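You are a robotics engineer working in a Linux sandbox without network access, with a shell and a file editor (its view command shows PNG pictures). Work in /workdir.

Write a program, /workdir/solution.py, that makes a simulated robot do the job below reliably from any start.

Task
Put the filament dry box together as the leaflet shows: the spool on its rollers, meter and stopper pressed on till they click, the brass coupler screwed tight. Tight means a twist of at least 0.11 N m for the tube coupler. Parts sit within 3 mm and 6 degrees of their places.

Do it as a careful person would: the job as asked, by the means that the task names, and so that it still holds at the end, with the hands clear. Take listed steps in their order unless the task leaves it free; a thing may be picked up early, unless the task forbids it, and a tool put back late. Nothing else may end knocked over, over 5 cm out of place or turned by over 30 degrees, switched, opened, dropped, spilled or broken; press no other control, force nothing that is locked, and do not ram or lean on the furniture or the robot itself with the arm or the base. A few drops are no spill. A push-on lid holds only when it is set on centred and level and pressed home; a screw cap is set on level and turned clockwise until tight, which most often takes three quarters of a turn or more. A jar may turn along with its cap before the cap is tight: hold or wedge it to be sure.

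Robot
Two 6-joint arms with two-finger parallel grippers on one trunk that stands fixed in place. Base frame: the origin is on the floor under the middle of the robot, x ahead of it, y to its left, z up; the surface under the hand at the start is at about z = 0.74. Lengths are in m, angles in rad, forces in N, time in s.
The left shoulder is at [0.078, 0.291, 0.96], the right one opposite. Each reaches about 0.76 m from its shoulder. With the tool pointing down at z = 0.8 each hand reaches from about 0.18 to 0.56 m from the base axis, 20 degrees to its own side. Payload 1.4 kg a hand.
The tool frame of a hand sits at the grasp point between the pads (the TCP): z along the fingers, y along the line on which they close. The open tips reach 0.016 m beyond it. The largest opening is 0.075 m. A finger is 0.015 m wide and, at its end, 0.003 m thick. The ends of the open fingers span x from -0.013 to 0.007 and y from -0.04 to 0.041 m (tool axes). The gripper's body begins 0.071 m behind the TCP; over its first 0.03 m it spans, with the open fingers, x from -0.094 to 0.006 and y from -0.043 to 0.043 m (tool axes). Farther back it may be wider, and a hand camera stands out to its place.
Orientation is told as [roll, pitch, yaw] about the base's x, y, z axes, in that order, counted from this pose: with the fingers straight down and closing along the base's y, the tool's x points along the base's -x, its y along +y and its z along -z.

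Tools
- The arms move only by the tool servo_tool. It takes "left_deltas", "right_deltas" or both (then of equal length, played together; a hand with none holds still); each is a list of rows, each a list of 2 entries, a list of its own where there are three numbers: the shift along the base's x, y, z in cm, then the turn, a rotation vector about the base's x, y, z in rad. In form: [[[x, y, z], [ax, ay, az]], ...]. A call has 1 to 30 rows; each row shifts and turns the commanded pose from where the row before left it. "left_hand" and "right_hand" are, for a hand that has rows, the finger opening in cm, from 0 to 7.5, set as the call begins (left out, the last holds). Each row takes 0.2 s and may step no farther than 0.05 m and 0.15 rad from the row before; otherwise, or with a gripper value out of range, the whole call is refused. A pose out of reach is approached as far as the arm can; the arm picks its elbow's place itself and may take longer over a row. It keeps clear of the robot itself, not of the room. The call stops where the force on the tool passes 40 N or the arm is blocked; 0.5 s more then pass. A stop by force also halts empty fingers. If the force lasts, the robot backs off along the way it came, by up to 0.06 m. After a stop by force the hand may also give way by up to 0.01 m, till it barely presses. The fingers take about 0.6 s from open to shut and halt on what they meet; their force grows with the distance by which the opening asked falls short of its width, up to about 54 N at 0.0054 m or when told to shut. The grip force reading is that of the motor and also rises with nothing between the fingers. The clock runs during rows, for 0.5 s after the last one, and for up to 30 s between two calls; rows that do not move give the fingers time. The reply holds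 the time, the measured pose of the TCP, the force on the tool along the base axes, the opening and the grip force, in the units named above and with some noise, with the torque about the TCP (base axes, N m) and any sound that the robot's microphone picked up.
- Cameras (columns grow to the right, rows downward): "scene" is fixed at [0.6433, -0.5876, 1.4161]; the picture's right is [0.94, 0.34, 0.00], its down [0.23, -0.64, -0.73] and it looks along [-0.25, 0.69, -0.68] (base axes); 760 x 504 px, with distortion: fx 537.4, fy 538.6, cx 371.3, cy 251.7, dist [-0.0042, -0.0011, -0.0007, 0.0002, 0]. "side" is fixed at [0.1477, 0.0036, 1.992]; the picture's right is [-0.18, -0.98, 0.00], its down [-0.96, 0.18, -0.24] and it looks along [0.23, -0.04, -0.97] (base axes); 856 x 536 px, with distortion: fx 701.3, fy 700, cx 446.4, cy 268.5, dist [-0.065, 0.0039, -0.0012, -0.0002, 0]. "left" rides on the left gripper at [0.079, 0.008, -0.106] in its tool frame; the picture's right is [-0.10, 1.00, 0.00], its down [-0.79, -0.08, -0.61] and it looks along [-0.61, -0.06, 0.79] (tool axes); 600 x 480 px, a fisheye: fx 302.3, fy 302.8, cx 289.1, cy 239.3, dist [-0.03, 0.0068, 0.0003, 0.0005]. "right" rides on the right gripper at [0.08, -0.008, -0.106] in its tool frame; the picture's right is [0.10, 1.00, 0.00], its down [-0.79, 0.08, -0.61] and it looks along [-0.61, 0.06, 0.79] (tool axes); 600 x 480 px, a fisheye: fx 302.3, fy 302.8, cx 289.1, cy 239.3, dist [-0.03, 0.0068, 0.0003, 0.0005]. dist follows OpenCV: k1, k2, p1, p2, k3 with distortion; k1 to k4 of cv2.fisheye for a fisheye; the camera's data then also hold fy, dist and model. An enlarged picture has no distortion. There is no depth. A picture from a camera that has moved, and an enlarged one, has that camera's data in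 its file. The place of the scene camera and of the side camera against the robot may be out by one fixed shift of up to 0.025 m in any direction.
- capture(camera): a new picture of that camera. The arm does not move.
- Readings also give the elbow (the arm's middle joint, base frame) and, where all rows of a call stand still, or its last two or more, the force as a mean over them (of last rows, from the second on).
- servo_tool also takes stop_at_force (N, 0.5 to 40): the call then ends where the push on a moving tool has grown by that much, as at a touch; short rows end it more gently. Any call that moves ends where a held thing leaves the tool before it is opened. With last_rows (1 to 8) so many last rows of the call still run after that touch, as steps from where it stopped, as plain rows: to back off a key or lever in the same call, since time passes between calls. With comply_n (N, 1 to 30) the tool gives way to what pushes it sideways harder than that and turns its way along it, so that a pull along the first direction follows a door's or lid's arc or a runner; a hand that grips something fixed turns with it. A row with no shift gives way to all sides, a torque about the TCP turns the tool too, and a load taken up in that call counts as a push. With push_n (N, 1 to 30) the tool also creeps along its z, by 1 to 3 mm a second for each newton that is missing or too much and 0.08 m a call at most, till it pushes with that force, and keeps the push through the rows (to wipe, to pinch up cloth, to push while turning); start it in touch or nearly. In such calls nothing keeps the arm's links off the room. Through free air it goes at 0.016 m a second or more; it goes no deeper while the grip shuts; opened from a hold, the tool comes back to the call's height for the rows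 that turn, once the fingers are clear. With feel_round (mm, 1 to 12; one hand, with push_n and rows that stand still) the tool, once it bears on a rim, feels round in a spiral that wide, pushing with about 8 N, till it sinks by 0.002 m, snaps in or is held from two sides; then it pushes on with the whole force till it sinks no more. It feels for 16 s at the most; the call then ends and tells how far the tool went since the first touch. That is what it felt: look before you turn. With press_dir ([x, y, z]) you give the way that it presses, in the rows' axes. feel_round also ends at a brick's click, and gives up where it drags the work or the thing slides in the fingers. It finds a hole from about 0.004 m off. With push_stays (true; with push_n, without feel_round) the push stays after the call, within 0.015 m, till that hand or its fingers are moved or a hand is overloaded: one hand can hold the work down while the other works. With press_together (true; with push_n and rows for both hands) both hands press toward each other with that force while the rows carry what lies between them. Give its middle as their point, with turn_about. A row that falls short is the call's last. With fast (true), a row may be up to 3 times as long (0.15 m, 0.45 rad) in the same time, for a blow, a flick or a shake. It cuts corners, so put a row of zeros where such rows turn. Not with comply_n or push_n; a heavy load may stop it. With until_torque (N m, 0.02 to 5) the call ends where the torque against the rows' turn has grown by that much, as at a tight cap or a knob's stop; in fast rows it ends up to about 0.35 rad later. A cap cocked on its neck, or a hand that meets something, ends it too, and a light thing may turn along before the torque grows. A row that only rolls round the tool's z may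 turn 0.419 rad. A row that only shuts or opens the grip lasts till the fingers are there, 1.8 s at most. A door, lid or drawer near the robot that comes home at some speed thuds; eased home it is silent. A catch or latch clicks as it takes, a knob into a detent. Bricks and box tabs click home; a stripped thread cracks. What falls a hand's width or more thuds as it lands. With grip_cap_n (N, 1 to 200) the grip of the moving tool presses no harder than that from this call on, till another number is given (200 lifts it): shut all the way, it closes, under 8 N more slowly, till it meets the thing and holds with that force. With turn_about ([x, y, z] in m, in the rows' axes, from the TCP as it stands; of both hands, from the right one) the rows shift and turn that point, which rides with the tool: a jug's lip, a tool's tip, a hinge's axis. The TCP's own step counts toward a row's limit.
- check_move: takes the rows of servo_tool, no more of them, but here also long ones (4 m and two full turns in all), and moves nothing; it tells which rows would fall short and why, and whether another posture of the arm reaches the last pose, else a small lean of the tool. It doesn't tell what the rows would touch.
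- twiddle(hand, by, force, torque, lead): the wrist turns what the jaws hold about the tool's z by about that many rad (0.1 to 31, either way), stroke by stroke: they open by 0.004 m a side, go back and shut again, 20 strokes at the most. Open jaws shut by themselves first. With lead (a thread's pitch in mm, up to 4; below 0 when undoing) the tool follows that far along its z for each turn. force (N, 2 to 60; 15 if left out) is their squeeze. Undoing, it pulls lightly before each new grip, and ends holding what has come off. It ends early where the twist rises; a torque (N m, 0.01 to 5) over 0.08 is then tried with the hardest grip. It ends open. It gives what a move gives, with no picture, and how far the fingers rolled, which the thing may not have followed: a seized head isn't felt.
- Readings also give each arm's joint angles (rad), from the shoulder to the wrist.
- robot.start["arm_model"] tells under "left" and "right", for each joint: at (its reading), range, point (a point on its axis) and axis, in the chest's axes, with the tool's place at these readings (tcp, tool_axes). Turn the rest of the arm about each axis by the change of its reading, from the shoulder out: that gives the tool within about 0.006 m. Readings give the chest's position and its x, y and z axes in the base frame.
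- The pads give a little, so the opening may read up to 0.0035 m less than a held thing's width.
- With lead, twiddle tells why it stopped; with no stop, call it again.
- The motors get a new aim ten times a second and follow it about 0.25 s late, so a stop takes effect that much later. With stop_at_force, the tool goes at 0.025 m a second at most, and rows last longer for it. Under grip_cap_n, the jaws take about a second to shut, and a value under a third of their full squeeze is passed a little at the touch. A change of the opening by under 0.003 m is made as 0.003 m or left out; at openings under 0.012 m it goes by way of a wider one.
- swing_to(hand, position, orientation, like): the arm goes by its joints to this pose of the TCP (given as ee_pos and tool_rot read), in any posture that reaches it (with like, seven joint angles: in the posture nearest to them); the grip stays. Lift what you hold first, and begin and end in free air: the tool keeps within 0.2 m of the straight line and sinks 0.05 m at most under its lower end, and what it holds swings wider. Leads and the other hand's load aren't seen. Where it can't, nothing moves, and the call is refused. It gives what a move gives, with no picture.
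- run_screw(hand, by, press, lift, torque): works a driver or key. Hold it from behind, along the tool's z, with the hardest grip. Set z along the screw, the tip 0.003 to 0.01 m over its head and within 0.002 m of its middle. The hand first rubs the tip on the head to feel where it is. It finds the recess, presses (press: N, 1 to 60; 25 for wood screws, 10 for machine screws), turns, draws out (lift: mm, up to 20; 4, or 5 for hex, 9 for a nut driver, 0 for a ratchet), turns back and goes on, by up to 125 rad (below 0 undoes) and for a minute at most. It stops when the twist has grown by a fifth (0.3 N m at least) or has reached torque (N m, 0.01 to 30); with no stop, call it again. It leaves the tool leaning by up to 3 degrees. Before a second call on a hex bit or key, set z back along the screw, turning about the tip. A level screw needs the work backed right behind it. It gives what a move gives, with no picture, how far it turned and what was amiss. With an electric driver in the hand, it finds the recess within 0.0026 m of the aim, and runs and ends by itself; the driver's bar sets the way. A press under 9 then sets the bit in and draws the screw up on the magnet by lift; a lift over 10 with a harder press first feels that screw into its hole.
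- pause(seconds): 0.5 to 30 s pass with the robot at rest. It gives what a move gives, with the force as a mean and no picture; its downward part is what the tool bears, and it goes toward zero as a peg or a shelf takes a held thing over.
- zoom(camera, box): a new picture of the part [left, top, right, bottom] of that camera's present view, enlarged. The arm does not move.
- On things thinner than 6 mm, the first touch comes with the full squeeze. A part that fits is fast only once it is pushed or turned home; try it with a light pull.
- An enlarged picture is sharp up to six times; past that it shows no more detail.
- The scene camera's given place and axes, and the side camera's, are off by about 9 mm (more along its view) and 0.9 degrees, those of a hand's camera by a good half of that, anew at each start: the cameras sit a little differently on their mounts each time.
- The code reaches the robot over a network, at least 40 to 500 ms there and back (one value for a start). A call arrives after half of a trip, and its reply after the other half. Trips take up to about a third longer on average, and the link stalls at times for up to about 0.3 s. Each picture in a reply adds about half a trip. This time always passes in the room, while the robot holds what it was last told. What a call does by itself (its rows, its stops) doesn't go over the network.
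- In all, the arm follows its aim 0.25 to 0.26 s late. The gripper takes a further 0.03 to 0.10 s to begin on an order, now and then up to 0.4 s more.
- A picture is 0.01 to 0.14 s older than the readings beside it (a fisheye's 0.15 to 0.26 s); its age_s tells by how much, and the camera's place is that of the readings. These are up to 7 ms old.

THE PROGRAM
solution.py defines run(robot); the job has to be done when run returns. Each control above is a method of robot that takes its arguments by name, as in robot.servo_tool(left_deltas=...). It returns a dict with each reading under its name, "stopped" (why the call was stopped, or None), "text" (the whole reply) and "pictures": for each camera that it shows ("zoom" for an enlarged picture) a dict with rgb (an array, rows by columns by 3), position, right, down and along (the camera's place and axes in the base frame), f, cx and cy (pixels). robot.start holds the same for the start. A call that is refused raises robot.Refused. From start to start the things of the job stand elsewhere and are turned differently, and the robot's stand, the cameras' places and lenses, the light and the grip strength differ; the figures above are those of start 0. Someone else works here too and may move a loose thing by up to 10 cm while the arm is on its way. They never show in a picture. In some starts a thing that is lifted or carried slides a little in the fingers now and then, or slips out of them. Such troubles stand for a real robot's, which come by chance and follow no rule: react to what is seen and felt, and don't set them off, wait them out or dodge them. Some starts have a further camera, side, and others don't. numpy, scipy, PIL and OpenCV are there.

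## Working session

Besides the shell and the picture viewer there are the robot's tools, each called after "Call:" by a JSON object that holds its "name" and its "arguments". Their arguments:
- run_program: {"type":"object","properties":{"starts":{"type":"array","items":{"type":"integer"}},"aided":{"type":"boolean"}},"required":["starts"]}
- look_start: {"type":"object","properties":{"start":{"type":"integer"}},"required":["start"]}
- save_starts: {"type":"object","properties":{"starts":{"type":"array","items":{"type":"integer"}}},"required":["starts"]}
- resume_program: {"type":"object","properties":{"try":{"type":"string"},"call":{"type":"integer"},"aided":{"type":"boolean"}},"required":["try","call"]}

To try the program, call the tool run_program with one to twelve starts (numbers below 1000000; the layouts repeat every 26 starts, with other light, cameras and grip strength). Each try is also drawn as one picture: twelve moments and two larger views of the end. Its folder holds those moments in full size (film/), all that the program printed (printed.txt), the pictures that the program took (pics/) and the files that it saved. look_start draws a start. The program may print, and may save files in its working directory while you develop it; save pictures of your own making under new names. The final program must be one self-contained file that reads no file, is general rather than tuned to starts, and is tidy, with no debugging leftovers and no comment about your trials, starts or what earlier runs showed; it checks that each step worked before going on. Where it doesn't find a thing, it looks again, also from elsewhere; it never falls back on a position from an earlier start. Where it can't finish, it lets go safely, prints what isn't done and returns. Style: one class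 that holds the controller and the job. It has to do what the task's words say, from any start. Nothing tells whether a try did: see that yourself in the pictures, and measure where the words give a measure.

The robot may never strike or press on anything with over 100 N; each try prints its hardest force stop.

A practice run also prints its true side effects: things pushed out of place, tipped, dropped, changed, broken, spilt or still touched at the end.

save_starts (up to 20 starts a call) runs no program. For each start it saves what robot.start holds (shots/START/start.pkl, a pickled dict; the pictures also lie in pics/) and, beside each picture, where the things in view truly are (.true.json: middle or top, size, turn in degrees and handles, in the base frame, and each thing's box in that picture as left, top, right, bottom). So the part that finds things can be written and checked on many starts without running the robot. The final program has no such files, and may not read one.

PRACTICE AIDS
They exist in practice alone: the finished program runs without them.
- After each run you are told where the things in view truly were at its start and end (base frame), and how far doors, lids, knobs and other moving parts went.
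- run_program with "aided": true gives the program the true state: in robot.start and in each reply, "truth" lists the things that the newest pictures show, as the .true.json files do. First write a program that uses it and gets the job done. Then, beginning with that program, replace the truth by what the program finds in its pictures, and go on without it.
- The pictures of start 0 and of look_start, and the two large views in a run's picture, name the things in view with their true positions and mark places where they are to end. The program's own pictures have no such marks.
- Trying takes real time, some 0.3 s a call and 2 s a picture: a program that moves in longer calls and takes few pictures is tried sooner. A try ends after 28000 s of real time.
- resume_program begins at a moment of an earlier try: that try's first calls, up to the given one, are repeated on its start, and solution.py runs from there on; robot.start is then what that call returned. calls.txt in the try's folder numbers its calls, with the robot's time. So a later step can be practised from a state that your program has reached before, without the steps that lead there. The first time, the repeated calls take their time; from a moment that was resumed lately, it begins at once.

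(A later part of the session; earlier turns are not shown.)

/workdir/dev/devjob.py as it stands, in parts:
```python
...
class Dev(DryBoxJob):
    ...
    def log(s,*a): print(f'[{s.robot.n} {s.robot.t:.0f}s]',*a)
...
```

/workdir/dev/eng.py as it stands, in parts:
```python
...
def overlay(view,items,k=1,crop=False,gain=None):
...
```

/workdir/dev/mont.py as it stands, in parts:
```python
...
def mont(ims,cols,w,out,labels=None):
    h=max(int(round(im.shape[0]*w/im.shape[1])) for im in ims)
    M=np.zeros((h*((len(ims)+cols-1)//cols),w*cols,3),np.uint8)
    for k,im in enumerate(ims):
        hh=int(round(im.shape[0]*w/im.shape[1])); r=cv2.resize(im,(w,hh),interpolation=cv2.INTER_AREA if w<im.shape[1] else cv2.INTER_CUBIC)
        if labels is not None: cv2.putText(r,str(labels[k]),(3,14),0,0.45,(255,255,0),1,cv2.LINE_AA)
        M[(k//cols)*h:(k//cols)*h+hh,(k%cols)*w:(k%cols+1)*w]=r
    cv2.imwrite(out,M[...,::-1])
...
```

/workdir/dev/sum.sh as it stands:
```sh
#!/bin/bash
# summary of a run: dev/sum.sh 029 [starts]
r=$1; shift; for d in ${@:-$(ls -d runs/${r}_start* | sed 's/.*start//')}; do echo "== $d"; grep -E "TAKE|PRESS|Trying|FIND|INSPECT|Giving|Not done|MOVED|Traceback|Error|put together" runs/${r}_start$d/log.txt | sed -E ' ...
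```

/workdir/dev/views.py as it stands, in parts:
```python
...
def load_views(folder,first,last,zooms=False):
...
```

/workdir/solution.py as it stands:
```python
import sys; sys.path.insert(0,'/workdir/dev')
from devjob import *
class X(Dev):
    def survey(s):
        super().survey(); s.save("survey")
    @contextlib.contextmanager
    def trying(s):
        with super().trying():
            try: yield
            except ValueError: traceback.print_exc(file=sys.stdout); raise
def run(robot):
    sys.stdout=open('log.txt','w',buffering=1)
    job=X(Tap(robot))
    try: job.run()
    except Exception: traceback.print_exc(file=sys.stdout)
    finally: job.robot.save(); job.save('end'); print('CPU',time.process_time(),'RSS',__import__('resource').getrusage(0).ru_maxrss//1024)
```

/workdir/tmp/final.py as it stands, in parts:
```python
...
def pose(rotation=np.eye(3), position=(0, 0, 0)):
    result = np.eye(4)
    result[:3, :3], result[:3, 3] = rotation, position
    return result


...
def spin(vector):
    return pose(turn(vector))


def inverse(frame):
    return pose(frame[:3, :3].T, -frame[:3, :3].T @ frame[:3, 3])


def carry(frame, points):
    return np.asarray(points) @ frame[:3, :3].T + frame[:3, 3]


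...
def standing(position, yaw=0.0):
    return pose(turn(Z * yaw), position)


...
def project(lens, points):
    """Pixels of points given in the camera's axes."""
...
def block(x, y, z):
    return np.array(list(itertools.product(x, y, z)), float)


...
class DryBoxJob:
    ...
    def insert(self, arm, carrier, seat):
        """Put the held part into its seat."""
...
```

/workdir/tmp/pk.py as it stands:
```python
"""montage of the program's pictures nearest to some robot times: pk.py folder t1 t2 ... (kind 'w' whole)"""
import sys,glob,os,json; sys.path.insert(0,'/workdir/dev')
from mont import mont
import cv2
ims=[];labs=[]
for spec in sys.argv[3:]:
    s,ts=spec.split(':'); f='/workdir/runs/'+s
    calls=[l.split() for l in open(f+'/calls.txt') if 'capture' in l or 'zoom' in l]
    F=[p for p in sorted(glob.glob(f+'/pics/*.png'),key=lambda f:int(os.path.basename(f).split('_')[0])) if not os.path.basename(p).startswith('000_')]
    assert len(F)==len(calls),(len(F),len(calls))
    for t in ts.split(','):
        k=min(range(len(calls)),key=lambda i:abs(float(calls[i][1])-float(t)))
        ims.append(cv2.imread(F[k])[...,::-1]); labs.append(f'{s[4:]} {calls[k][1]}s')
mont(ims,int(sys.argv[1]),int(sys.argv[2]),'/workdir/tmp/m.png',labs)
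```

```bash
cd /workdir; cp bak/final_050.py solution.py; W=1100 bash dev/sum.sh 051 153 179 164 165 167 170 172
```

```text
== 153
38 stopper L 3.64/25 to board|!! the L arm was stopped (out of reach).|53 stopper L 3.86/27 to board|!! the L arm was stopped (out of reach).|69 stopper L 4.52/33 to board|!! the L arm was stopped (out of reach).|81 stopper L 4.71/27 to board|106 rol1 R 0.59/12|137 rol2 R 0.16/6|166 car1 R 0.08/10|218 INSPECT ['car1']|221 car2 L 0.99/9|250 INSP*|258 spool R 0.00/3|290 INSP*|295 hood L 1.04/40|339 stopper L 2.09/50|374 PRESS stopper R 3.28/5|388 meter R 0.74/1|422 PRESS meter R 4.92/15|433 coupler R 0.78/14|479 coupler R 2.00/0|511 coupler R 2.00/0|542 coupler R 2.00/0|576 coupler R 2.00/0|608 coupler R 2.00/0|646 coupler R 2.09/1|664 INSP*|The dry box is put together.
== 179
38 rol1 R 1.18/20|71 rol2 R 0.22/5|108 car1 R 0.07/10|137 car2 L 1.05/18|169 INSP*|177 spool R 0.00/2|210 INSP*|215 hood L 1.13/40|279 stopper R 0.68/14|!! the hood doesn't take the stopper.|451 FIND hood [388.9 -65.6 752.6]|460 INSPECT ['hood']|465 stopper R 4.43/0 to board|487 stopper R 1.75/47|517 PRESS stopper R 3.41/5|528 meter R 1.16/3|568 PRESS meter R 5.12/15|582 coupler R 0.85/12|648 coupler R 2.00/2|681 coupler R 2.00/0|713 coupler R 2.00/0|747 coupler R 2.00/1|778 coupler R 2.00/1|811 coupler R 2.03/1|828 INSP*|The dry box is put together.
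== 164
47 rol1 R 0.48/12|83 stopper R 4.67/14 to board|107 rol2 R 0.76/20|184 car1 L 0.32/19|!! the car1 slipped out of the fingers.|199 FIND car1 [468.9  -5.7 822.5]|210 car1 R 0.24/16|266 hood L 7.26/6 to board|284 car2 R 7.24/49 to board|305 car2 L 3.25/30|352 INSP*|360 spool R 0.00/2|!! the spool slipped out of the fingers.|372 FIND spool [ 431.8 -355.8  889. ]|381 spool R 0.00/2|430 INSP*|435 hood R 0.52/28|477 stopper R 2.04/40|506 PRESS stopper R 3.59/5|517 meter R 1.12/13|549 PRESS meter L 4.90/15|564 coupler R 0.85/22|662 coupler R 2.02/3|696 coupler R 2.38/11|727 coupler R 2.50/10|757 coupler R 2.48/10|787 coupler R 2.44/10|819 coupler R 2.50/10|839 coupler R 2.38/10|853 INSP*|The dry box is put together.
== 165
41 rol1 R 0.92/29|73 rol2 R 3.23/9 to board|96 rol2 L 0.47/19|127 car1 R 0.78/30|183 hood L 5.69/15 to board|201 car2 R 4.52/49 to board|222 car2 L 0.96/19|273 INSP*|280 spool R 6.35/8 to board|302 spool R 1.53/1|351 INSPECT ['spool']|363 spool R 3.14/51|396 INSP*|404 hood L 2.00/50|445 stopper L 1.09/38|475 PRESS stopper L 9.89/35|494 PRESS stopper L 9.64/35|511 meter R 1.47/40|548 PRESS meter R 10.10/35|562 coupler L 0.76/28|633 coupler L 5.12/39|658 coupler L 5.10/39|686 coupler L 5.10/49|714 coupler L 5.10/49|748 coupler L 5.16/49|775 coupler L 5.09/49|805 coupler L 5.26/49|833 coupler L 5.06/49|864 coupler L 5.11/49|891 coupler L 5.31/39|909 INSP*|The dry box is put together.
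== 167
38 rol1 R 1.41/25|124 rol2 R 1.07/31|160 car1 L 6.55/1 to board|183 car1 R 3.93/50 to board|186 MOVED carto [436.   9. 757.]|!! the car1 is not where it was.|188 FIND car1 [379.2 -57.4 758. ]|!! the car1 was not found.|229 FIND car1 [379.2 -57.4 758. ]|!! the car1 was not found.|270 FIND car1 [379.2 -57.4 758. ]|289 car1 R 0.57/22|!! the car1 is not where it was.|293 FIND car1 [ 314.2 -281.4  878.2]|!! the car1 was not found.|336 FIND car1 [ 314.2 -281.4  878.2]|!! the car1 was not found.|379 FIND car1 [ 314.2 -281.4  878.2]|!! the car1 was not found.|422 FIND car1 [ 314.2 -281.4  878.2]|!! the car1 was not found.|465 FIND car1 [ 314.2 -281.4  878.2]|!! the car1 was not found.|509 FIND car1 [ 314.2 -281.4  878.2]|!! the car1 was not found.|553 FIND car1 [ 314.2 -281.4  878.2]|!! the car1 was not found.|597 FIND car1 [ 314.2 -281.4  878.2]|!! the car1 was not found.|640 FIND car1 [ 314.2 -281.4  878.2]|!! the car1 was not found.|Giving up: the car1 could not be fitted.|Not done: car1, cartridge 2, spool, hood, stopper, meter, coupler.
== 170
37 rol1 R 0.28/7|72 rol2 R 0.65/7|106 car1 L 0.00/1|240 MOVED base to [438. -26. 760.]|!! the L hand met something.|253 car1 R 0.01/6|!! the base doesn't take the car1.|434 FIND base [409.4  12.3 744.3]|444 car1 R 0.15/1|477 car2 R 0.68/20|546 INSP*|552 spool R 0.04/1|590 INSP*|595 hood L 2.98/1 to board|620 hood L 0.96/39|664 stopper L 0.31/13|696 PRESS stopper R 5.14/15|715 meter L 3.33/10 to board|737 meter R 0.88/29|768 PRESS meter R 7.70/25|783 coupler R 0.18/1|820 coupler R 2.26/9|855 coupler R 2.38/10|888 coupler R 2.37/10|923 coupler R 2.21/10|957 coupler R 2.27/10|993 coupler R 2.32/10|1010 INSP*|The dry box is put together.
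== 172
41 stopper R 4.43/30 to board|60 meter R 0.80/20 to board|61 MOVED base to [419. -74. 760.]|83 rol1 R 0.10/6|!! the base is not where it was.|104 FIND base [ 465.4 -104.9  745.2]|112 rol1 R 0.00/0|142 rol2 R 0.71/4|174 car1 R 0.00/1|204 car2 L 0.53/1|273 INSP*|281 spool R 5.60/17 to board|303 spool R 0.04/11|343 INSP*|348 hood R 1.34/40|392 stopper L 2.17/48|427 PRESS stopper R 3.65/5|441 meter R 2.54/1 to board|462 meter R 0.52/10|490 PRESS meter R 5.55/15|501 coupler R 0.41/3|535 coupler R 2.38/10|568 coupler R 2.45/10|599 coupler R 2.38/10|632 coupler R 2.38/10|662 coupler R 2.38/10|694 coupler R 2.41/10|722 coupler R 2.27/10|734 INSP*|The dry box is put together.
```

```bash
cd /workdir; grep -n "TAKE cartridge 1 left" runs/051_start167/log.txt; awk '/TAKE cartridge 1 left/{f=1} f' runs/051_start167/log.txt | head -62 | cut -c1-230; ls runs/051_start167/o_01[6-9]* | tr '\n' ' '
```

```text
95:[160 337s] TAKE cartridge 1 left cost 6.55 width 50 tilt 1 to board
[160 337s] TAKE cartridge 1 left cost 6.55 width 50 tilt 1 to board
[165 359s]   refit cartridge 1 sup 0.55 seen 0.64 moved [-3.7  3.4 -1.7  4.1 21.7  4.8]
[167 363s]   settle [ 3.1 -2.4  0.9] -> [ 1.3 -0.2  1.6  3.   2.   3.1] 1 steps
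[169 365s]   refit cartridge 1 sup 0.53 seen 0.64 moved [-1.2 -1.2  0.1 -1.5  1.  -7.1]
[171 369s]   settle [-1.5  0.5 -1.8] -> [-0.2  0.4  0.4 -0.9 -5.4 -8.9] 2 steps
[174 373s]   hold open 49.7 sup 0.46 seen 0.55 moved [-0.3 -0.1 -1.7 -4.3  4.4 -0.1]
[176 381s]   hold open 49.7 sup 0.45 seen 0.55 moved [-0.   0.1  0.  -1.7  0.3  0.4]
[179 389s]   lower: off [ 1.2 -0.2 -0.4] F [ 2.9 -1.8  6.5] 2 steps
[183 394s]   refit cartridge 1 sup 0.52 seen 0.64 moved [ 0.7  0.3  0.6 17.7 -8.8 -3.6]
[183 394s] TAKE cartridge 1 right cost 3.93 width 50 tilt 50 to board
[186 414s]   MOVED cartridge to [436.   9. 757.] from [[335.0, -5.0, 775.0], [390.0, -62.0, 757.0]]
[188 415s]   refit cartridge 1 sup 0.06 seen 0.62 moved [ -1.1   0.8   2.9  50.8 -39.2  -8.5]
Trying again: the cartridge 1 is not where it was.
[188 415s] FIND cartridge 1 [379.2 -57.4 758. ]
    cand cartridge 1 levels 10s [(15, 33, [410, -4, 750]), (6, 26, [417, -158, 754]), (7, 25, [386, -24, 759])]
    cand cartridge 14 levels 9s [(22, 40, [514, 75, 863]), (11, 36, [335, -11, 778]), (16, 35, [498, 39, 878])]
    cand cartridge 1 levels 9s [(18, 39, [609, -58, 769]), (17, 38, [610, -22, 763]), (16, 37, [609, -36, 764])]
    cand cartridge 18 levels 16s [(18, 39, [609, -58, 769]), (17, 38, [610, -22, 763]), (16, 37, [609, -36, 764])]
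    cand cartridge 1 levels 14s [(11, 32, [613, -46, 764]), (10, 31, [612, -46, 765]), (9, 30, [620, 38, 759])]
    cand cartridge 18 levels 34s [(16, 41, [313, 2, 778]), (15, 35, [244, -662, 864]), (11, 35, [312, -349, 862])]
Trying again: the cartridge 1 was not found.
[229 580s] FIND cartridge 1 [379.2 -57.4 758. ]
    cand cartridge 1 levels 10s [(9, 37, [364, -128, 763]), (12, 32, [326, -145, 766]), (7, 31, [368, -114, 757])]
    cand cartridge 14 levels 10s [(9, 37, [364, -128, 763]), (17, 36, [513, 33, 891]), (9, 35, [302, 9, 793])]
    cand cartridge 1 levels 8s [(8, 32, [364, -127, 772]), (11, 32, [616, -2, 762]), (9, 30, [611, -36, 761])]
    cand cartridge 18 levels 16s [(7, 34, [314, 6, 782]), (11, 34, [326, -148, 938]), (13, 33, [348, -218, 947])]
    cand cartridge 1 levels 13s [(12, 34, [636, 218, 764]), (10, 34, [327, 469, 772]), (8, 33, [309, 473, 769])]
    cand cartridge 18 levels 35s [(11, 39, [313, 5, 778]), (12, 34, [636, 218, 764]), (10, 34, [327, 469, 772])]
Trying again: the cartridge 1 was not found.
[270 785s] FIND cartridge 1 [379.2 -57.4 758. ]
    cand cartridge 1 levels 10s [(11, 32, [401, -9, 755]), (8, 25, [397, -12, 768]), (8, 25, [360, -138, 772])]
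    cand cartridge 14 levels 9s [(18, 37, [503, 24, 902]), (15, 35, [504, 3, 898]), (14, 33, [508, 46, 898])]
    cand cartridge 1 levels 10s [(12, 33, [609, 3, 757]), (11, 32, [609, -48, 765]), (10, 31, [610, -23, 756])]
    cand cartridge 18 levels 11s [(30, 54, [314, -281, 878]), (18, 42, [316, -294, 866]), (11, 35, [293, -123, 936])]
[289 893s]   found [ 314.2 -281.4  878.2] z-axis [-0.2, 0.03, 0.98] [([0.335, -0.005, 0.775], 0), ([0.436, 0.009, 0.757], 90)]
[289 893s] TAKE cartridge 1 right cost 0.57 width 22 tilt 22 to base
[293 930s]   refit cartridge 1 sup 0.13 seen 0.55 moved [ 13.1  -3.1  -0.4  31.5  22.2 -26. ]
Trying again: the cartridge 1 is not where it was.
[293 930s] FIND cartridge 1 [ 314.2 -281.4  878.2]
    cand cartridge 1 levels 8s [(10, 30, [359, -222, 763]), (6, 29, [362, -243, 766]), (6, 27, [357, -237, 767])]
    cand cartridge 14 levels 8s [(21, 41, [342, -352, 898]), (11, 32, [293, -218, 886]), (10, 30, [359, -222, 763])]
    cand cartridge 1 levels 9s [(5, 26, [555, -361, 774]), (8, 25, [471, -372, 768]), (4, 24, [360, -236, 773])]
    cand cartridge 14 levels 13s [(21, 44, [422, -521, 878]), (21, 43, [422, -519, 879]), (19, 43, [406, -491, 896])]
    cand cartridge 1 levels 13s [(17, 37, [634, -702, 770]), (12, 36, [513, -700, 772]), (11, 34, [513, -698, 774])]
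    cand cartridge 18 levels 33s [(18, 41, [378, -588, 837]), (17, 40, [394, -598, 831]), (16, 39, [395, -549, 861])]
Trying again: the cartridge 1 was not found.
[336 1100s] FIND cartridge 1 [ 314.2 -281.4  878.2]
    cand cartridge 1 levels 8s [(9, 33, [368, -241, 762]), (18, 31, [234, -148, 776]), (7, 28, [412, -205, 764])]
    cand cartridge 14 levels 9s [(18, 37, [276, -213, 880]), (18, 36, [274, -219, 878]), (16, 35, [237, -201, 902])]
    cand cartridge 1 levels 9s [(5, 25, [412, -213, 762]), (6, 25, [364, -240, 769]), (7, 24, [522, -361, 770])]
    cand cartridge 14 levels 14s [(9, 31, [306, -458, 897]), (6, 31, [453, -289, 889]), (8, 31, [299, -451, 905])]
    cand cartridge 1 levels 12s [(13, 35, [318, 402, 760]), (12, 35, [641, 227, 763]), (11, 35, [640, 231, 767])]
    cand cartridge 18 levels 33s [(13, 35, [318, 402, 760]), (12, 35, [641, 227, 763]), (11, 35, [640, 231, 767])]
Trying again: the cartridge 1 was not found.
[379 1306s] FIND cartridge 1 [ 314.2 -281.4  878.2]
    cand cartridge 1 levels 8s [(6, 29, [364, -236, 767]), (10, 28, [411, -205, 758]), (7, 27, [360, -240, 767])]
    cand cartridge 14 levels 11s [(14, 34, [327, -383, 819]), (11, 30, [415, -207, 891]), (12, 29, [322, -379, 837])]
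    cand cartridge 1 levels 10s [(12, 27, [453, -372, 780]), (8, 27, [549, -366, 767]), (7, 26, [410, -206, 760])]
    cand cartridge 14 levels 13s [(20, 39, [373, -525, 893]), (18, 38, [370, -527, 892]), (18, 37, [477, -155, 902])]
    cand cartridge 1 levels 14s [(15, 41, [324, 403, 776]), (13, 38, [323, 402, 765]), (14, 37, [326, 434, 766])]
    cand cartridge 18 levels 32s [(15, 41, [324, 403, 776]), (13, 38, [323, 402, 765]), (14, 37, [326, 434, 766])]
Trying again: the cartridge 1 was not found.
runs/051_start167/o_0160_base.jpg runs/051_start167/o_0160_roller2.jpg runs/051_start167/o_0165_cartridge1.jpg runs/051_start167/o_0169_cartridge1.jpg runs/051_start167/o_0174_hold.jpg runs/051_start167/o_0176_hold.jpg runs/051_start167/o_0183_cartridge1.jpg runs/051_start167/o_0188_cartridge1.jpg 
```

```bash
cd /workdir; python3 tmp/pk.py 4 320 051_start167:394,415,420,425,430,435,460,465,470,480,490,495; grep "capture\|zoom" runs/051_start167/calls.txt | awk '$2>390 && $2<600 {printf "%s:%d ",$1,$2}'; sed -n 1,87p src/c_models.py | grep -n -i -A6 "cartridge"; grep -n -A22 "^PAINTS" src/*.py | cut -c1-190
```

```text
183:394 188:415 191:426 193:432 195:436 197:441 199:463 201:467 205:481 207:485 210:524 212:529 214:535 216:542 218:549 221:559 223:565 225:569 227:574 229:580 45:CARTRIDGE = [("grey", np.r_[slab(11, 25, 2, (-27.8, 27.8)), slab(9.8, 23.8, 1, (-29, 29))]),
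46-             ("granule", block((-11.05, 11.05), (-21.4, 21.4), (-22.1, 22.1))),
47-             ("granule", block((-7.25, 7.25), (-25.05, 25.05), (-22.1, 22.1)))]
48-LEAFLET_SLANT = 30 * DEG
49-SHAPES = {
50-    "leaflet": shape(("paper", carry(spin(Y * LEAFLET_SLANT), block((0, 3), (-210, 210), (1, 297))))),
51-    "basket": basket_shape(),
--
58:                         *[(paint, points + [x, 0, 36.5]) for paint, points in CARTRIDGE for x in (-78, 78)]),
59-    "hood": hood_shape("teal"),
60-    "fallen hood": hood_shape("green"),
61-    "roller": shape(("white", lathe([(8, -25), (8, 25)], sides=24)),
62-                    *both_ends(("white", lathe([(8, 24), (10.5, 26.5), (10.5, 29.6)], sides=24)),
63-                               ("any", lathe([(2.3, 27), (2.3, 36.5)], sides=16)))),
64-    "spool": shape(*SPOOL),
65:    "cartridge": shape(*CARTRIDGE),
66-    "meter": shape(("black", lathe([(20.35, -8), (20.35, 7), (19.35, 8)])),
67-                   ("display", block((-15.1, 15.1), (-8.75, 8.75), (0, 8.05)))),
68-    "stopper": shape(("red", lathe([(8.5, -7.7), (8.5, 6.2), (7, 7.7)])), ("any", lathe([(5.2, -7.75), (5.2, 0)], sides=24))),
69-    "coupler": shape(("brass", lathe([(10.7, -9), (10.7, 3)])), ("blue", lathe([(6, 3), (6, 7.5)])),
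70-                     ("blue", lathe([(7, 7), (7, 9)])), ("any", lathe([(2, 8), (2, 9.02)], sides=24))),
71-}
src/b_fit.py:5:PAINTS = {
src/b_fit.py-6-    "teal": ((-9, -0.30), (-0.35, 0.17), (-9, 9)),
src/b_fit.py-7-    "green": ((-9, -0.08), (-0.4, 0.1), (-9, 9)),      # teal, also through the hood's clear wall
src/b_fit.py-8-    "red": ((0.6, 9), (-0.6, 0.4), (-9, 9)),
src/b_fit.py-9-    "blue": ((-9, -0.04), (0.08, 9), (-9, 9)),
src/b_fit.py-10-    "purple": ((0.12, 9), (0.05, 9), (-9, 9)),
src/b_fit.py-11-    "brass": ((-9, 0.75), (-9, -0.48), (-9, 9)),
src/b_fit.py-12-    "white": ((-0.05, 0.17), (-0.24, 0.1), (-1.7, 9)),
src/b_fit.py-13-    "grey": ((-0.06, 0.2), (-0.3, 0.08), (-3, 0.25)),
src/b_fit.py-14-    "granule": ((0.18, 0.6), (-0.8, -0.24), (-1.9, 0.1)),
src/b_fit.py-15-    "black": ((-0.2, 0.42), (-0.6, 0.2), (-9, -0.8)),
src/b_fit.py-16-    "display": ((-0.12, 0.09), (-0.33, -0.08), (-1.3, 9)),
src/b_fit.py-17-    "card": ((0.18, 0.45), (-0.55, -0.2), (-1.7, 0.1)),
src/b_fit.py-18-    "finger": ((-0.2, 0.2), (-0.33, 0.2), (-9, -0.35)),
src/b_fit.py-19-    "paper": ((-0.05, 0.16), (-0.22, 0.1), (-0.6, 9)),
src/b_fit.py-20-    "pale": ((0.08, 0.225), (-0.46, -0.22), (-0.5, 9)),
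src/b_fit.py-21-    "any": ((-9, 9), (-9, 9), (-9, 9)),
src/b_fit.py-22-    "lit brass": ((-0.1, 0.75), (-9, -0.52), (-9, 9)),
src/b_fit.py-23-    "lit white": ((-0.05, 0.15), (-0.13, 0.1), (0.03, 9)),
src/b_fit.py-24-    "lit grey": ((-0.06, 0.15), (-0.125, 0.08), (-0.7, 0.2)),
src/b_fit.py-25-    "lit granule": ((0.18, 0.6), (-0.8, -0.24), (-1.3, 0.1)),
src/b_fit.py-26-    "lit card": ((0.18, 0.45), (-0.55, -0.2), (-1.2, 0.1)),
src/b_fit.py-27-    "lit display": ((-0.12, 0.08), (-0.3, -0.08), (-0.6, 9)),
```

View /workdir/tmp/m.png

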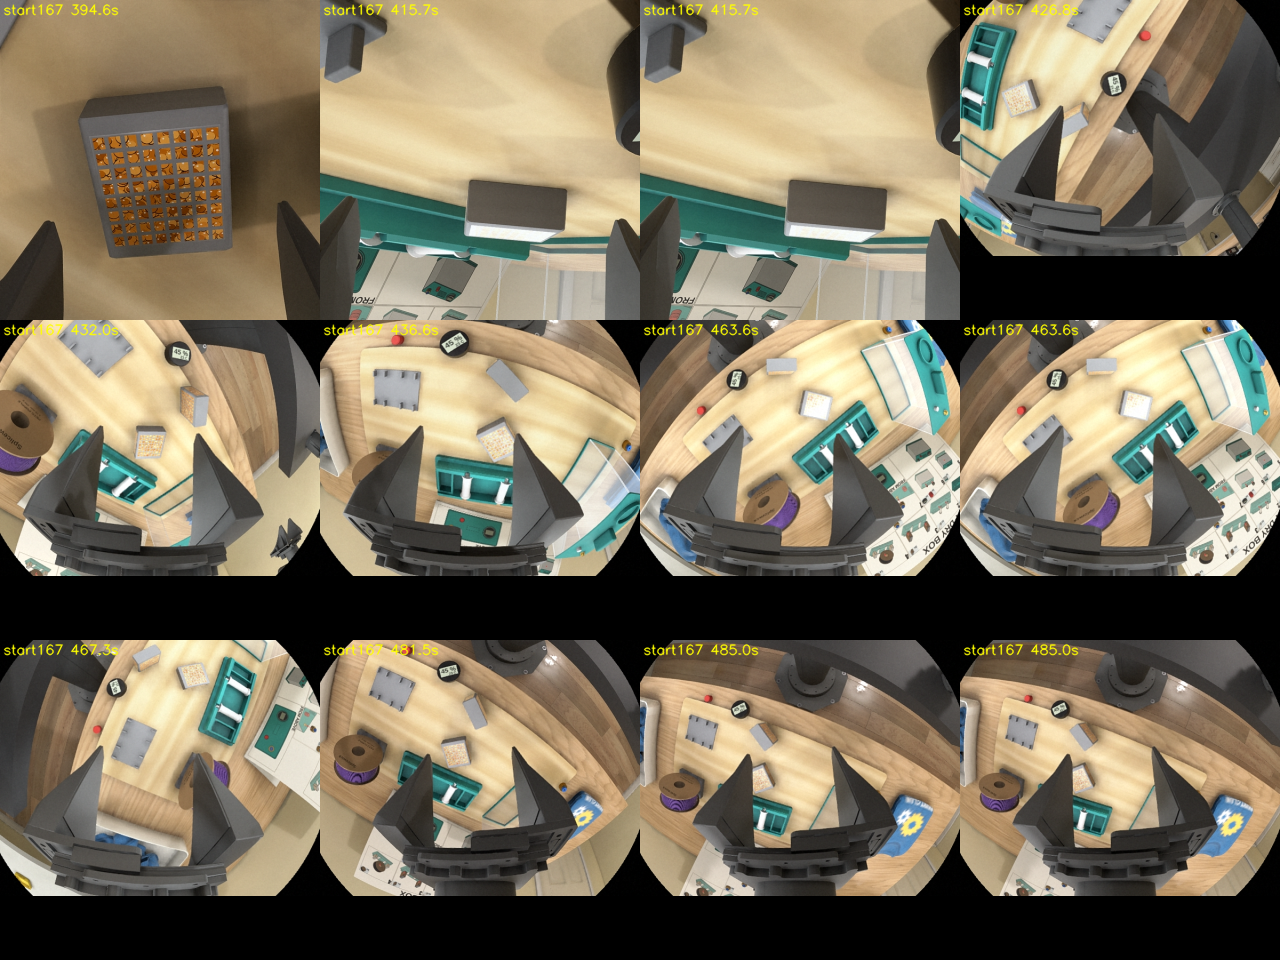

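```bash
cd /workdir; cat dev/views.py | cut -c1-220; sed -n 40,70p dev/harness.py | cut -c1-220; sed -n 1,4p src/b_fit.py; sed -n 28,75p src/b_fit.py
```

```text
"""views of a run between two calls, posed with the run's final calibration"""
import sys; sys.path.insert(0,'/workdir/dev')
from devjob import *
class Fake:
    start={}; truth={}; n=0; t=0
def load_views(folder,first,last,zooms=False):
    job=Dev.resume(Fake(),folder+'/state_end.pkl'); rp=Replay(folder); out=[]; files=list(rp.files); joints={}
    for n,(name,k,r) in enumerate(rp.log,1):
        if isinstance(r,str): continue
        if 'left_ee_pos' in r:
            for arm in job.arms: joints[arm.name]=(solve_joints(inverse(arm.foot)@job.reported_tool(r,arm.name)),r[arm.name+'_opening'])
        for a,p in (r.get('pictures') or {}).items():
            f=files.pop(0)
            if first<=n<=last and (name=='capture' or zooms and name=='zoom'):
                arm=job.arms[k['camera']=='right']; lens=arm.lens if name=='capture' else {x:p[x] for x in('f','cx','cy')}
                v=job.posed(Record(rgb=cv2.imread(f)[...,::-1].copy(),lens=lens,arm=arm,joints=joints[arm.name][0],opening=joints[arm.name][1])); v.n=n; v.truth=r.get('truth'); out.append(v)
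    return job,out
def joints_at(job,folder,n):
    rp=Replay(folder)
    for name,k,r in rp.log[:n][::-1]:
        if not isinstance(r,str) and 'left_ee_pos' in r: return [solve_joints(inverse(arm.foot)@job.reported_tool(r,arm.name)) for arm in job.arms]
        s.files=[f for f in sorted(glob.glob(folder+'/pics/*.png'),key=lambda f:int(os.path.basename(f).split('_')[0])) if not os.path.basename(f).startswith('000_')]
        s.files=s.files[-sum(len(r.get('pictures') or {}) for _,_,r in s.log if not isinstance(r,str)):]
    def __getattr__(s,name):
        def f(**k):
            if s.i>=min(len(s.log),s.stop): raise Done('end of tape')
            n,kk,r=s.log[s.i]; s.i+=1
            if n!=name: raise Done(f'diverged at {s.i}: {name} vs {n}')
            if isinstance(r,str): raise s.Refused(r)
            r=dict(r)
            if r.get('pictures'): r['pictures']={a:{**p,'rgb':cv2.imread(s.files.pop(0))[...,::-1].copy()} for a,p in r['pictures'].items()}
            return r
        return f
def centre_of(thing,frame=None):
    frame=thing.pose if frame is None else frame
    return carry(frame,thing.kind.shape.centre)
def overlay(view,items,k=1,crop=False):
    im=np.clip(view.rgb.astype(np.float32)*170/np.exp(view.tone[1]),0,255).astype(np.uint8)
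    im=cv2.resize(im,None,fx=k,fy=k,interpolation=cv2.INTER_CUBIC); allp=[]
    for n,(model,frame) in enumerate(items):
        pixel=length(carry(frame,model.centre)-view.pose[:3,3])/view.lens['f']
        e=visible_edges(model,frame,view,max(.3*MM,pixel*.5),int(np.clip(length(model.high-model.low)/pixel*k*1.2,60,900)),[it for j,it in enumerate(items) if j!=n])
        px=(project(view.lens,carry(inverse(view.pose)@frame,e.points))+.5)*k-.5; allp.append(px)
        for x,y in px: cv2.circle(im,(int(x*16),int(y*16)),16,(255,0,255),-1,cv2.LINE_AA,4)
    if crop and sum(map(len,allp))>5:
        a=np.concatenate(allp); c=(a.min(0)+a.max(0))/2; h=int((a.max(0)-a.min(0)).max()*.6+12)
        im=cv2.getRectSubPix(im,(2*h,2*h),(float(int(c[0]))+.5,float(int(c[1]))+.5))
    return im
from mont import mont

# ---------------------------------------------------------------- colours

# Each paint as ranges of log(red / green), log(blue / green) and log(brightness / the wood's).
}
PAINT_NAMES = list(PAINTS)
PAINT_RANGES = np.array(list(PAINTS.values()), np.float32)
WOOD_CHROMA = np.array([0.17, -0.31])


def wood_tone(rgb):
    """Log colour of the table's wood in a picture: the white balance and brightness reference."""
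    tones = np.log(rgb[::4, ::4].reshape(-1, 3) + 4.0)
    red, blue = tones[:, 0] - tones[:, 1], tones[:, 2] - tones[:, 1]
    wood = tones[(red > 0.03) & (red < 0.36) & (blue < -0.14) & (blue > -0.55)]
    if len(wood) < 300:
        return None
    wood = wood[wood[:, 1] >= np.median(wood[:, 1])]
    green = np.median(wood[:, 1])
    red, blue = np.median(wood[:, [0, 2]] - wood[:, [1]], 0) - WOOD_CHROMA
    return np.array([green + red, green, green + blue], np.float32)


def likeness(tones, paint):
    """How well balanced log colours match a paint (an index into PAINTS), from 0 to 1."""
    features = np.stack([tones[..., 0] - tones[..., 1], tones[..., 2] - tones[..., 1], tones[..., 1]], -1)
    ranges = PAINT_RANGES[paint]
    inside = np.minimum(features - ranges[..., 0], ranges[..., 1] - features) / np.float32([0.06, 0.06, 0.3])
    return np.clip(0.5 + inside, 0, 1).min(-1)


def blurred(view, sigma):
    sigma = 0.7 * 1.5 ** max(0, round(np.log(sigma / 0.7) / np.log(1.5)))
    if sigma not in view.blurs:
        view.blurs[sigma] = cv2.GaussianBlur(view.rgb.astype(np.float32), (0, 0), sigma)
    return view.blurs[sigma]


# ---------------------------------------------------------------- shapes

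def block(x, y, z):
    return np.array(list(itertools.product(x, y, z)), float)


def lathe(profile, centre=(0, 0), sides=36):
    """Corner points of a body of revolution about z, from (radius, height) pairs."""
    angles = np.arange(sides) * 2 * np.pi / sides
    return np.array([[centre[0] + r * np.cos(a), centre[1] + r * np.sin(a), z] for r, z in profile for a in angles])


def slab(half_x, half_y, corner, heights):
    """Corner points of a plate with rounded corners."""
```

```bash
cd /workdir; sed -n 75,247p src/b_fit.py
```

```text
    """Corner points of a plate with rounded corners."""
    angles = np.linspace(0, np.pi / 2, 6)
    return np.array([[sx * (half_x - corner * (1 - np.cos(a))), sy * (half_y - corner * (1 - np.sin(a))), z]
                     for sx in (-1, 1) for sy in (-1, 1) for a in angles for z in heights])


def shape(*solids):
    """A union of convex solids, each given as (paint, corner points in mm), with its edges."""
    corners, ends, sides, planes, paints = [], [], [], [], []
    for paint, points in solids:
        hull = ConvexHull(points * MM)
        _, first, face = np.unique(np.round(hull.equations, 6) + 0.0, axis=0, return_index=True, return_inverse=True)
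        face = face.ravel()
        for i, k in itertools.product(range(len(face)), range(3)):
            j = hull.neighbors[i, k]
            if face[i] < face[j]:
                ends.append(np.delete(hull.simplices[i], k) + sum(map(len, corners)))
                sides.append(hull.equations[[i, j], :3])
        corners.append(points * MM)
        planes.append(hull.equations[first])
        paints.append(PAINT_NAMES.index(paint))
    corners, sides = np.concatenate(corners), np.array(sides)
    low, high = corners.min(0), corners.max(0)
    return Record(corners=corners, ends=np.array(ends), sides=sides, planes=planes, paints=paints, low=low, high=high,
                  sharp=(sides[:, 0] * sides[:, 1]).sum(1) < np.cos(24 * DEG), centre=(low + high) / 2)


def cast(model, origin, directions):
    """Distance, paint and normal of what rays meet first on a shape (inf and -1 for a miss)."""
    count = len(directions)
    nearest, paints, normals = np.full(count, np.inf), np.full(count, -1), np.zeros((count, 3))
    for planes, paint in zip(model.planes, model.paints):
        slope = directions @ planes[:, :3].T
        slope[np.abs(slope) < 1e-9] = 1e-9
        reach = -(planes[:, :3] @ origin + planes[:, 3]) / slope
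        entries = np.where(slope < 0, reach, -np.inf)
        face = entries.argmax(1)
        entry = entries[np.arange(count), face]
        hit = (entry > 0) & (entry < np.minimum(np.where(slope > 0, reach, np.inf).min(1), nearest))
        nearest[hit], paints[hit], normals[hit] = entry[hit], paint, planes[face[hit], :3]
    return nearest, paints, normals


def first_hits(eye, rays, others):
    """Distance along each ray to the nearest of the (shape, pose) pairs."""
    depths = np.full(len(rays), np.inf)
    for model, frame in others:
        middle, radius = carry(frame, model.centre) - eye, length(model.high - model.low) / 2
        near = np.flatnonzero(rays @ middle > np.sqrt(max(middle @ middle - radius ** 2, 0)) - (length(middle) < radius))
        if len(near):
            depths[near] = np.minimum(depths[near], cast(model, carry(inverse(frame), eye), rays[near] @ frame[:3, :3])[0])
    return depths


def hidden(eye, points, others):
    """Which points lie behind, or just in front of, one of the (shape, pose) pairs."""
    return first_hits(eye, unit(points - eye), others) < length(points - eye) + MM


def in_picture(view, points, border=3):
    local = carry(inverse(view.pose), points)
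    pixels = project(view.lens, local)
    height, width = view.rgb.shape[:2]
    inside = (local[:, 2] > 0.02) & (pixels > border).all(1) & (pixels < [width - border, height - border]).all(1)
    if view.lens.get("model") == "fisheye":
        inside &= unit(local)[:, 2] > np.cos(60 * DEG)
    return inside


def visible_edges(model, frame, view, grain, count, others=()):
    """Points along the edges of a shape that a view should show, with the paints on their two sides."""
    eye = carry(inverse(frame), view.pose[:3, 3])
    start, end = model.corners[model.ends[:, 0]], model.corners[model.ends[:, 1]]
    facing = ((eye - start)[:, None] * model.sides).sum(2) > 0
    chosen = np.flatnonzero((facing[:, 0] != facing[:, 1]) | (facing[:, 0] & model.sharp))
    spans = length(np.cross(end - start, unit(start - eye)))[chosen]
    marks = (np.arange(count) + 0.5) / count * spans.sum()
    slot = np.searchsorted(np.cumsum(spans), marks)
    edge, share = chosen[slot], (1 - (np.cumsum(spans)[slot] - marks) / spans[slot])[:, None]
    points = start[edge] * (1 - share) + end[edge] * share
    along = unit(end - start)[edge]
    across = unit(np.cross(along, points - eye))
    rays = unit(np.concatenate([points - grain * across, points + grain * across, points]) - eye)
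    depth, paint, normal = (a.reshape(3, count, *a.shape[1:]) for a in cast(model, eye, rays))
    keep = (depth[2] > length(points - eye) - 0.4 * MM) & in_picture(view, carry(frame, points))
    keep &= (paint[0] != paint[1]) | ((paint[0] >= 0) & ((normal[0] * normal[1]).sum(1) < np.cos(30 * DEG)))
    for side in (-1, 1):
        rest = np.flatnonzero(keep)
        beside = carry(frame, points[rest] + side * (grain + MM) * across[rest])
        keep[rest] = ~hidden(view.pose[:3, 3], beside, [*view.blockers, *others])
    rise = (normal[1] - normal[0]) @ frame[2, :3]
    return Record(points=points[keep], along=along[keep], across=across[keep], paint=paint[:2, keep], rise=rise[keep],
                  edge=edge[keep], share=share[keep])


def match_edges(edges, frame, view, reach):
    """For each edge point, the offset across the edge (pixels) of the best matching edge in the picture."""
    to_lens = inverse(view.pose) @ frame
    pixels = project(view.lens, carry(to_lens, edges.points))
    along = unit(project(view.lens, carry(to_lens, edges.points + 1e-4 * edges.along)) - pixels)
    sideways = (project(view.lens, carry(to_lens, edges.points + 1e-4 * edges.across)) - pixels) / 1e-4
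    normal = unit(sideways - along * (sideways * along).sum(1, keepdims=True))
    scale = np.median((sideways * normal).sum(1))
    step = max(0.8, reach * scale / 10)
    taps = np.arange(-13, 14) * step
    grid = (pixels[:, None, None] + taps[None, :, None, None] * normal[:, None, None]
            + np.array([-1.5, 0, 1.5])[None, None, :, None] * step * along[:, None, None])
    grid = grid.reshape(len(pixels), -1, 2).astype(np.float32)
    strip = cv2.remap(blurred(view, 0.8 * step), grid, None, cv2.INTER_LINEAR, borderMode=cv2.BORDER_REPLICATE)
    strip = strip.reshape(len(pixels), len(taps), 3, 3).mean(2)
    tones = np.log(strip + 4) - view.tone
    slope = strip[:, 2:] - strip[:, :-2]
    steep = length(slope)
    contrast = steep[:, 2:-2] / (length(strip[:, 3:-3]) + 30)
    score = contrast ** 2 / (contrast ** 2 + 0.05 ** 2)
    score *= (steep[:, 2:-2] >= steep[:, 1:-3]) & (steep[:, 2:-2] > steep[:, 3:-1])
    flanks = (tones[:, 1:-5], tones[:, 5:-1])
    for side in (0, 1):
        own, other = edges.paint[side][:, None], edges.paint[1 - side][:, None]
        score *= np.where(own >= 0, 0.1 + 0.9 * likeness(flanks[side], own), 1 - 0.7 * likeness(flanks[side], other))
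    matt_crease = ((edges.paint[0] == edges.paint[1]) & (edges.paint[0] != PAINT_NAMES.index("brass")))[:, None]
    score *= np.where(matt_crease & (edges.rise[:, None] * np.sign(slope[:, 2:-2, 1]) < -0.25), 0.15, 1)
    best = (score * np.exp(-0.5 * (taps[3:-3] / max(reach * scale * 0.7, 2)) ** 2)).argmax(1)
    rows = np.arange(len(best))
    before, peak, after = (steep[rows, best + k] for k in (1, 2, 3))
    offset = taps[best + 3] + step * np.clip(0.5 * (before - after) / np.minimum(before - 2 * peak + after, -1e-6), -1, 1)
    return Record(pixels=pixels + offset[:, None] * normal, normal=normal, score=score[rows, best], scale=scale)


def edge_gaps(edges, matches, frame, view):
    """Distances (m, at the shape) between projected edge points and their matches."""
    pixels = project(view.lens, carry(inverse(view.pose) @ frame, edges.points))
    return ((matches.pixels - pixels) * matches.normal).sum(1) / matches.scale


def distinct_length(matches, hits, grain=1.5 * MM):
    """The length of the edges in a picture that were hit, each stretch of them counted once."""
    order = np.argsort(-hits)
    _, first = np.unique(np.round(matches.pixels[order] / matches.scale / grain), axis=0, return_index=True)
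    return hits[order[first]].sum() * grain


def fit(model, start, views, spread, reaches=(8, 4, 2, 1, 1), count=500, prior=None, others=()):
    """Pose of a shape that lays its edges on those in the views.

    spread is the uncertainty of the prior pose (start, unless given) as six standard deviations or as a covariance;
    reaches are the search widths in mm. The result's support is the share of the expected edges that was found.
    """
    prior = start if prior is None else prior
    spread = np.asarray(spread, float)
    stiffness = np.diag(spread ** -2) if spread.ndim == 1 else np.linalg.inv(spread)
    frame, found, normal = start, [], stiffness
    for reach in np.array(reaches) * MM:
        found, independent = [], 60 * min(1.0, MM / reach)
        for view in views:
            pixel = length(carry(frame, model.centre) - view.pose[:3, 3]) / view.lens["f"]
            edges = visible_edges(model, frame, view, max(1.3 * pixel, 0.12 * reach, 0.3 * MM), count, others)
            if len(edges.points) >= 8:
                found.append((edges, match_edges(edges, frame, view, reach), view, max(0.2 * reach, 0.5 * pixel)))
        for _ in range(4):
            normal, pull = stiffness.copy(), stiffness @ between(frame, prior)
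            for edges, matches, view, sigma in found:
                gaps = edge_gaps(edges, matches, frame, view)
                slopes = np.stack([gaps - edge_gaps(edges, matches, nudged(frame, 1e-5 * e), view) for e in np.eye(6)], 1) / 1e-5
                weight = matches.score / (1 + (gaps / (1.5 * sigma)) ** 2) / sigma ** 2 * independent / count
                normal += slopes.T @ (slopes * weight[:, None])
                pull += slopes.T @ (gaps * weight)
            frame = nudged(frame, np.linalg.solve(normal, pull))
    hits = [m.score * (np.abs(edge_gaps(e, m, frame, v)) < max(2 * sigma, 0.5 * MM)) for e, m, v, sigma in found]
    explained = sum(distinct_length(matches, each) for (_, matches, _, _), each in zip(found, hits))
    hits = np.concatenate(hits) if hits else np.zeros(0)
    return Record(pose=frame, support=hits.sum() / (len(hits) + 0.04 * count), seen=len(hits) / count, explained=explained)
```

```bash
cd /workdir; cat > tmp/gl.py <<'E'
import sys; sys.path.insert(0,'/workdir/dev')
from views import *
np.set_printoptions(precision=2,suppress=True)
job,V=load_views('runs/051_start167',189,270)
b=job.things['base']; print(b.pose[:3,3], [ (n,t.pose[:3,3].round(3)) for n,t in job.things.items() if 'cart' in n])
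T=[t for t in V[0].truth if 'cartridge' in t['name']]; print([{k:t[k] for k in t if k not in('box',)} for t in T])
K=KINDS['cartridge']
best=None
for yaw in (3,93):
  for dx in (-10,0):
    P=standing([.436+dx*MM,.009,.758],yaw*DEG)@spin(Y*np.pi/2)
    f=fit(K.shape,P,V[:8],[.008]*3+[.1]*3,(10,6,4,3,2.5),160)
    print(yaw,dx,f.support,f.pose[:3,3])
    if best is None or f.support>best.support: best=f
P=best.pose
sg=np.sign(P[2,0])
ims=[]
for v in V[:18]:
    tones=np.log(cv2.GaussianBlur(v.rgb.astype(np.float32),(0,0),1.05)+4)-v.tone
    def at(pts):
        px=project(v.lens,carry(inverse(v.pose)@P,pts*MM)).round().astype(int); px=np.clip(px,0,[599,479]); t=np.median(tones[px[:,1],px[:,0]],0); return np.array([t[0]-t[1],t[2]-t[1],t[1]])
    f=fit(K.shape,P,[v],[.002]*3+[.02]*3,(3,2.5),160)
    print(v.n,v.arm.name,'window',at(block((11*sg,),range(-15,16,5),range(-15,16,5))),'frame',at(block((11*sg,),range(-15,16,5),(-25.5,25.5))),f'{f.support:.2f} {f.seen:.2f}',v.tone)
    ims.append(overlay(v,[(K.shape,P)],3,True))
mont(ims,6,200,'tmp/m.png',[str(v.n) for v in V])
E
python3 tmp/gl.py
```

```text
[0.53 0.01 0.75] [('cartridge 1', array([ 0.31, -0.28,  0.88])), ('cartridge 2', array([ 0.33, -0.  ,  0.78]))]
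[{'name': 'desiccant cartridge', 'centre': [0.335, -0.005, 0.775], 'size': [0.022, 0.05, 0.058], 'yaw': 146.0, 'tilt': 0, 'foot_top_z': [0.746, 0.804]}, {'name': 'desiccant cartridge', 'centre': [0.436, 0.009, 0.757], 'size': [0.022, 0.05, 0.058], 'yaw': 93.0, 'tilt': 90, 'foot_top_z': [0.746, 0.768]}]
3 -10 0.06124433 [0.43 0.01 0.76]
3 0 0.08078976 [0.43 0.01 0.76]
93 -10 0.06393153 [0.43 0.01 0.76]
93 0 0.04503899 [0.44 0.01 0.76]
191 right window [ 0.15 -0.22  0.11] frame [ 0.13 -0.19 -0.02] 0.07 0.67 [5.21 5.3  5.38]
193 right window [ 0.2  -0.31  0.05] frame [ 0.17 -0.28  0.03] 0.08 0.68 [5.21 5.3  5.38]
195 right window [ 0.16 -0.26  0.1 ] frame [ 0.09 -0.16 -0.02] 0.11 0.64 [5.21 5.3  5.38]
197 right window [ 0.18 -0.27  0.08] frame [ 0.11 -0.21  0.  ] 0.07 0.66 [5.21 5.3  5.38]
199 right window [ 0.09 -0.1   0.25] frame [ 0.13 -0.19  0.07] 0.07 0.63 [5.21 5.3  5.38]
201 right window [ 0.17 -0.25  0.1 ] frame [ 0.11 -0.23  0.04] 0.06 0.68 [5.21 5.3  5.38]
205 left window [ 0.21 -0.27  0.09] frame [ 0.1  -0.1  -0.05] 0.13 0.64 [5.11 5.18 5.25]
207 left window [ 0.18 -0.31  0.04] frame [ 0.15 -0.19 -0.26] 0.07 0.40 [5.11 5.18 5.25]
210 right window [ 0.13 -0.2   0.19] frame [ 0.11 -0.14  0.05] 0.10 0.68 [5.21 5.3  5.38]
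212 right window [ 0.21 -0.31  0.04] frame [ 0.09 -0.17 -0.07] 0.17 0.48 [5.21 5.3  5.38]
214 right window [ 0.15 -0.26  0.17] frame [ 0.13 -0.19  0.09] 0.10 0.67 [5.21 5.3  5.38]
216 right window [ 0.18 -0.29  0.1 ] frame [ 0.09 -0.13 -0.04] 0.09 0.51 [5.21 5.3  5.38]
218 right window [ 0.15 -0.2  -0.45] frame [ 0.11 -0.14 -0.54] 0.00 0.00 [5.21 5.3  5.38]
221 left window [ 0.2  -0.31 -0.32] frame [ 0.2  -0.31 -0.27] 0.00 0.00 [5.11 5.18 5.25]
223 left window [ 0.11 -0.12  0.22] frame [ 0.15 -0.13 -0.32] 0.07 0.68 [5.11 5.18 5.25]
225 left window [ 0.18 -0.16  0.14] frame [ 0.18 -0.15 -0.19] 0.05 0.68 [5.11 5.18 5.25]
227 left window [ 0.01 -0.17 -3.6 ] frame [ 0.01 -0.17 -3.6 ] 0.00 0.00 [5.11 5.18 5.25]
229 left window [ 0.15 -0.18  0.25] frame [ 0.14 -0.15  0.06] 0.03 0.68 [5.11 5.18 5.25]
```

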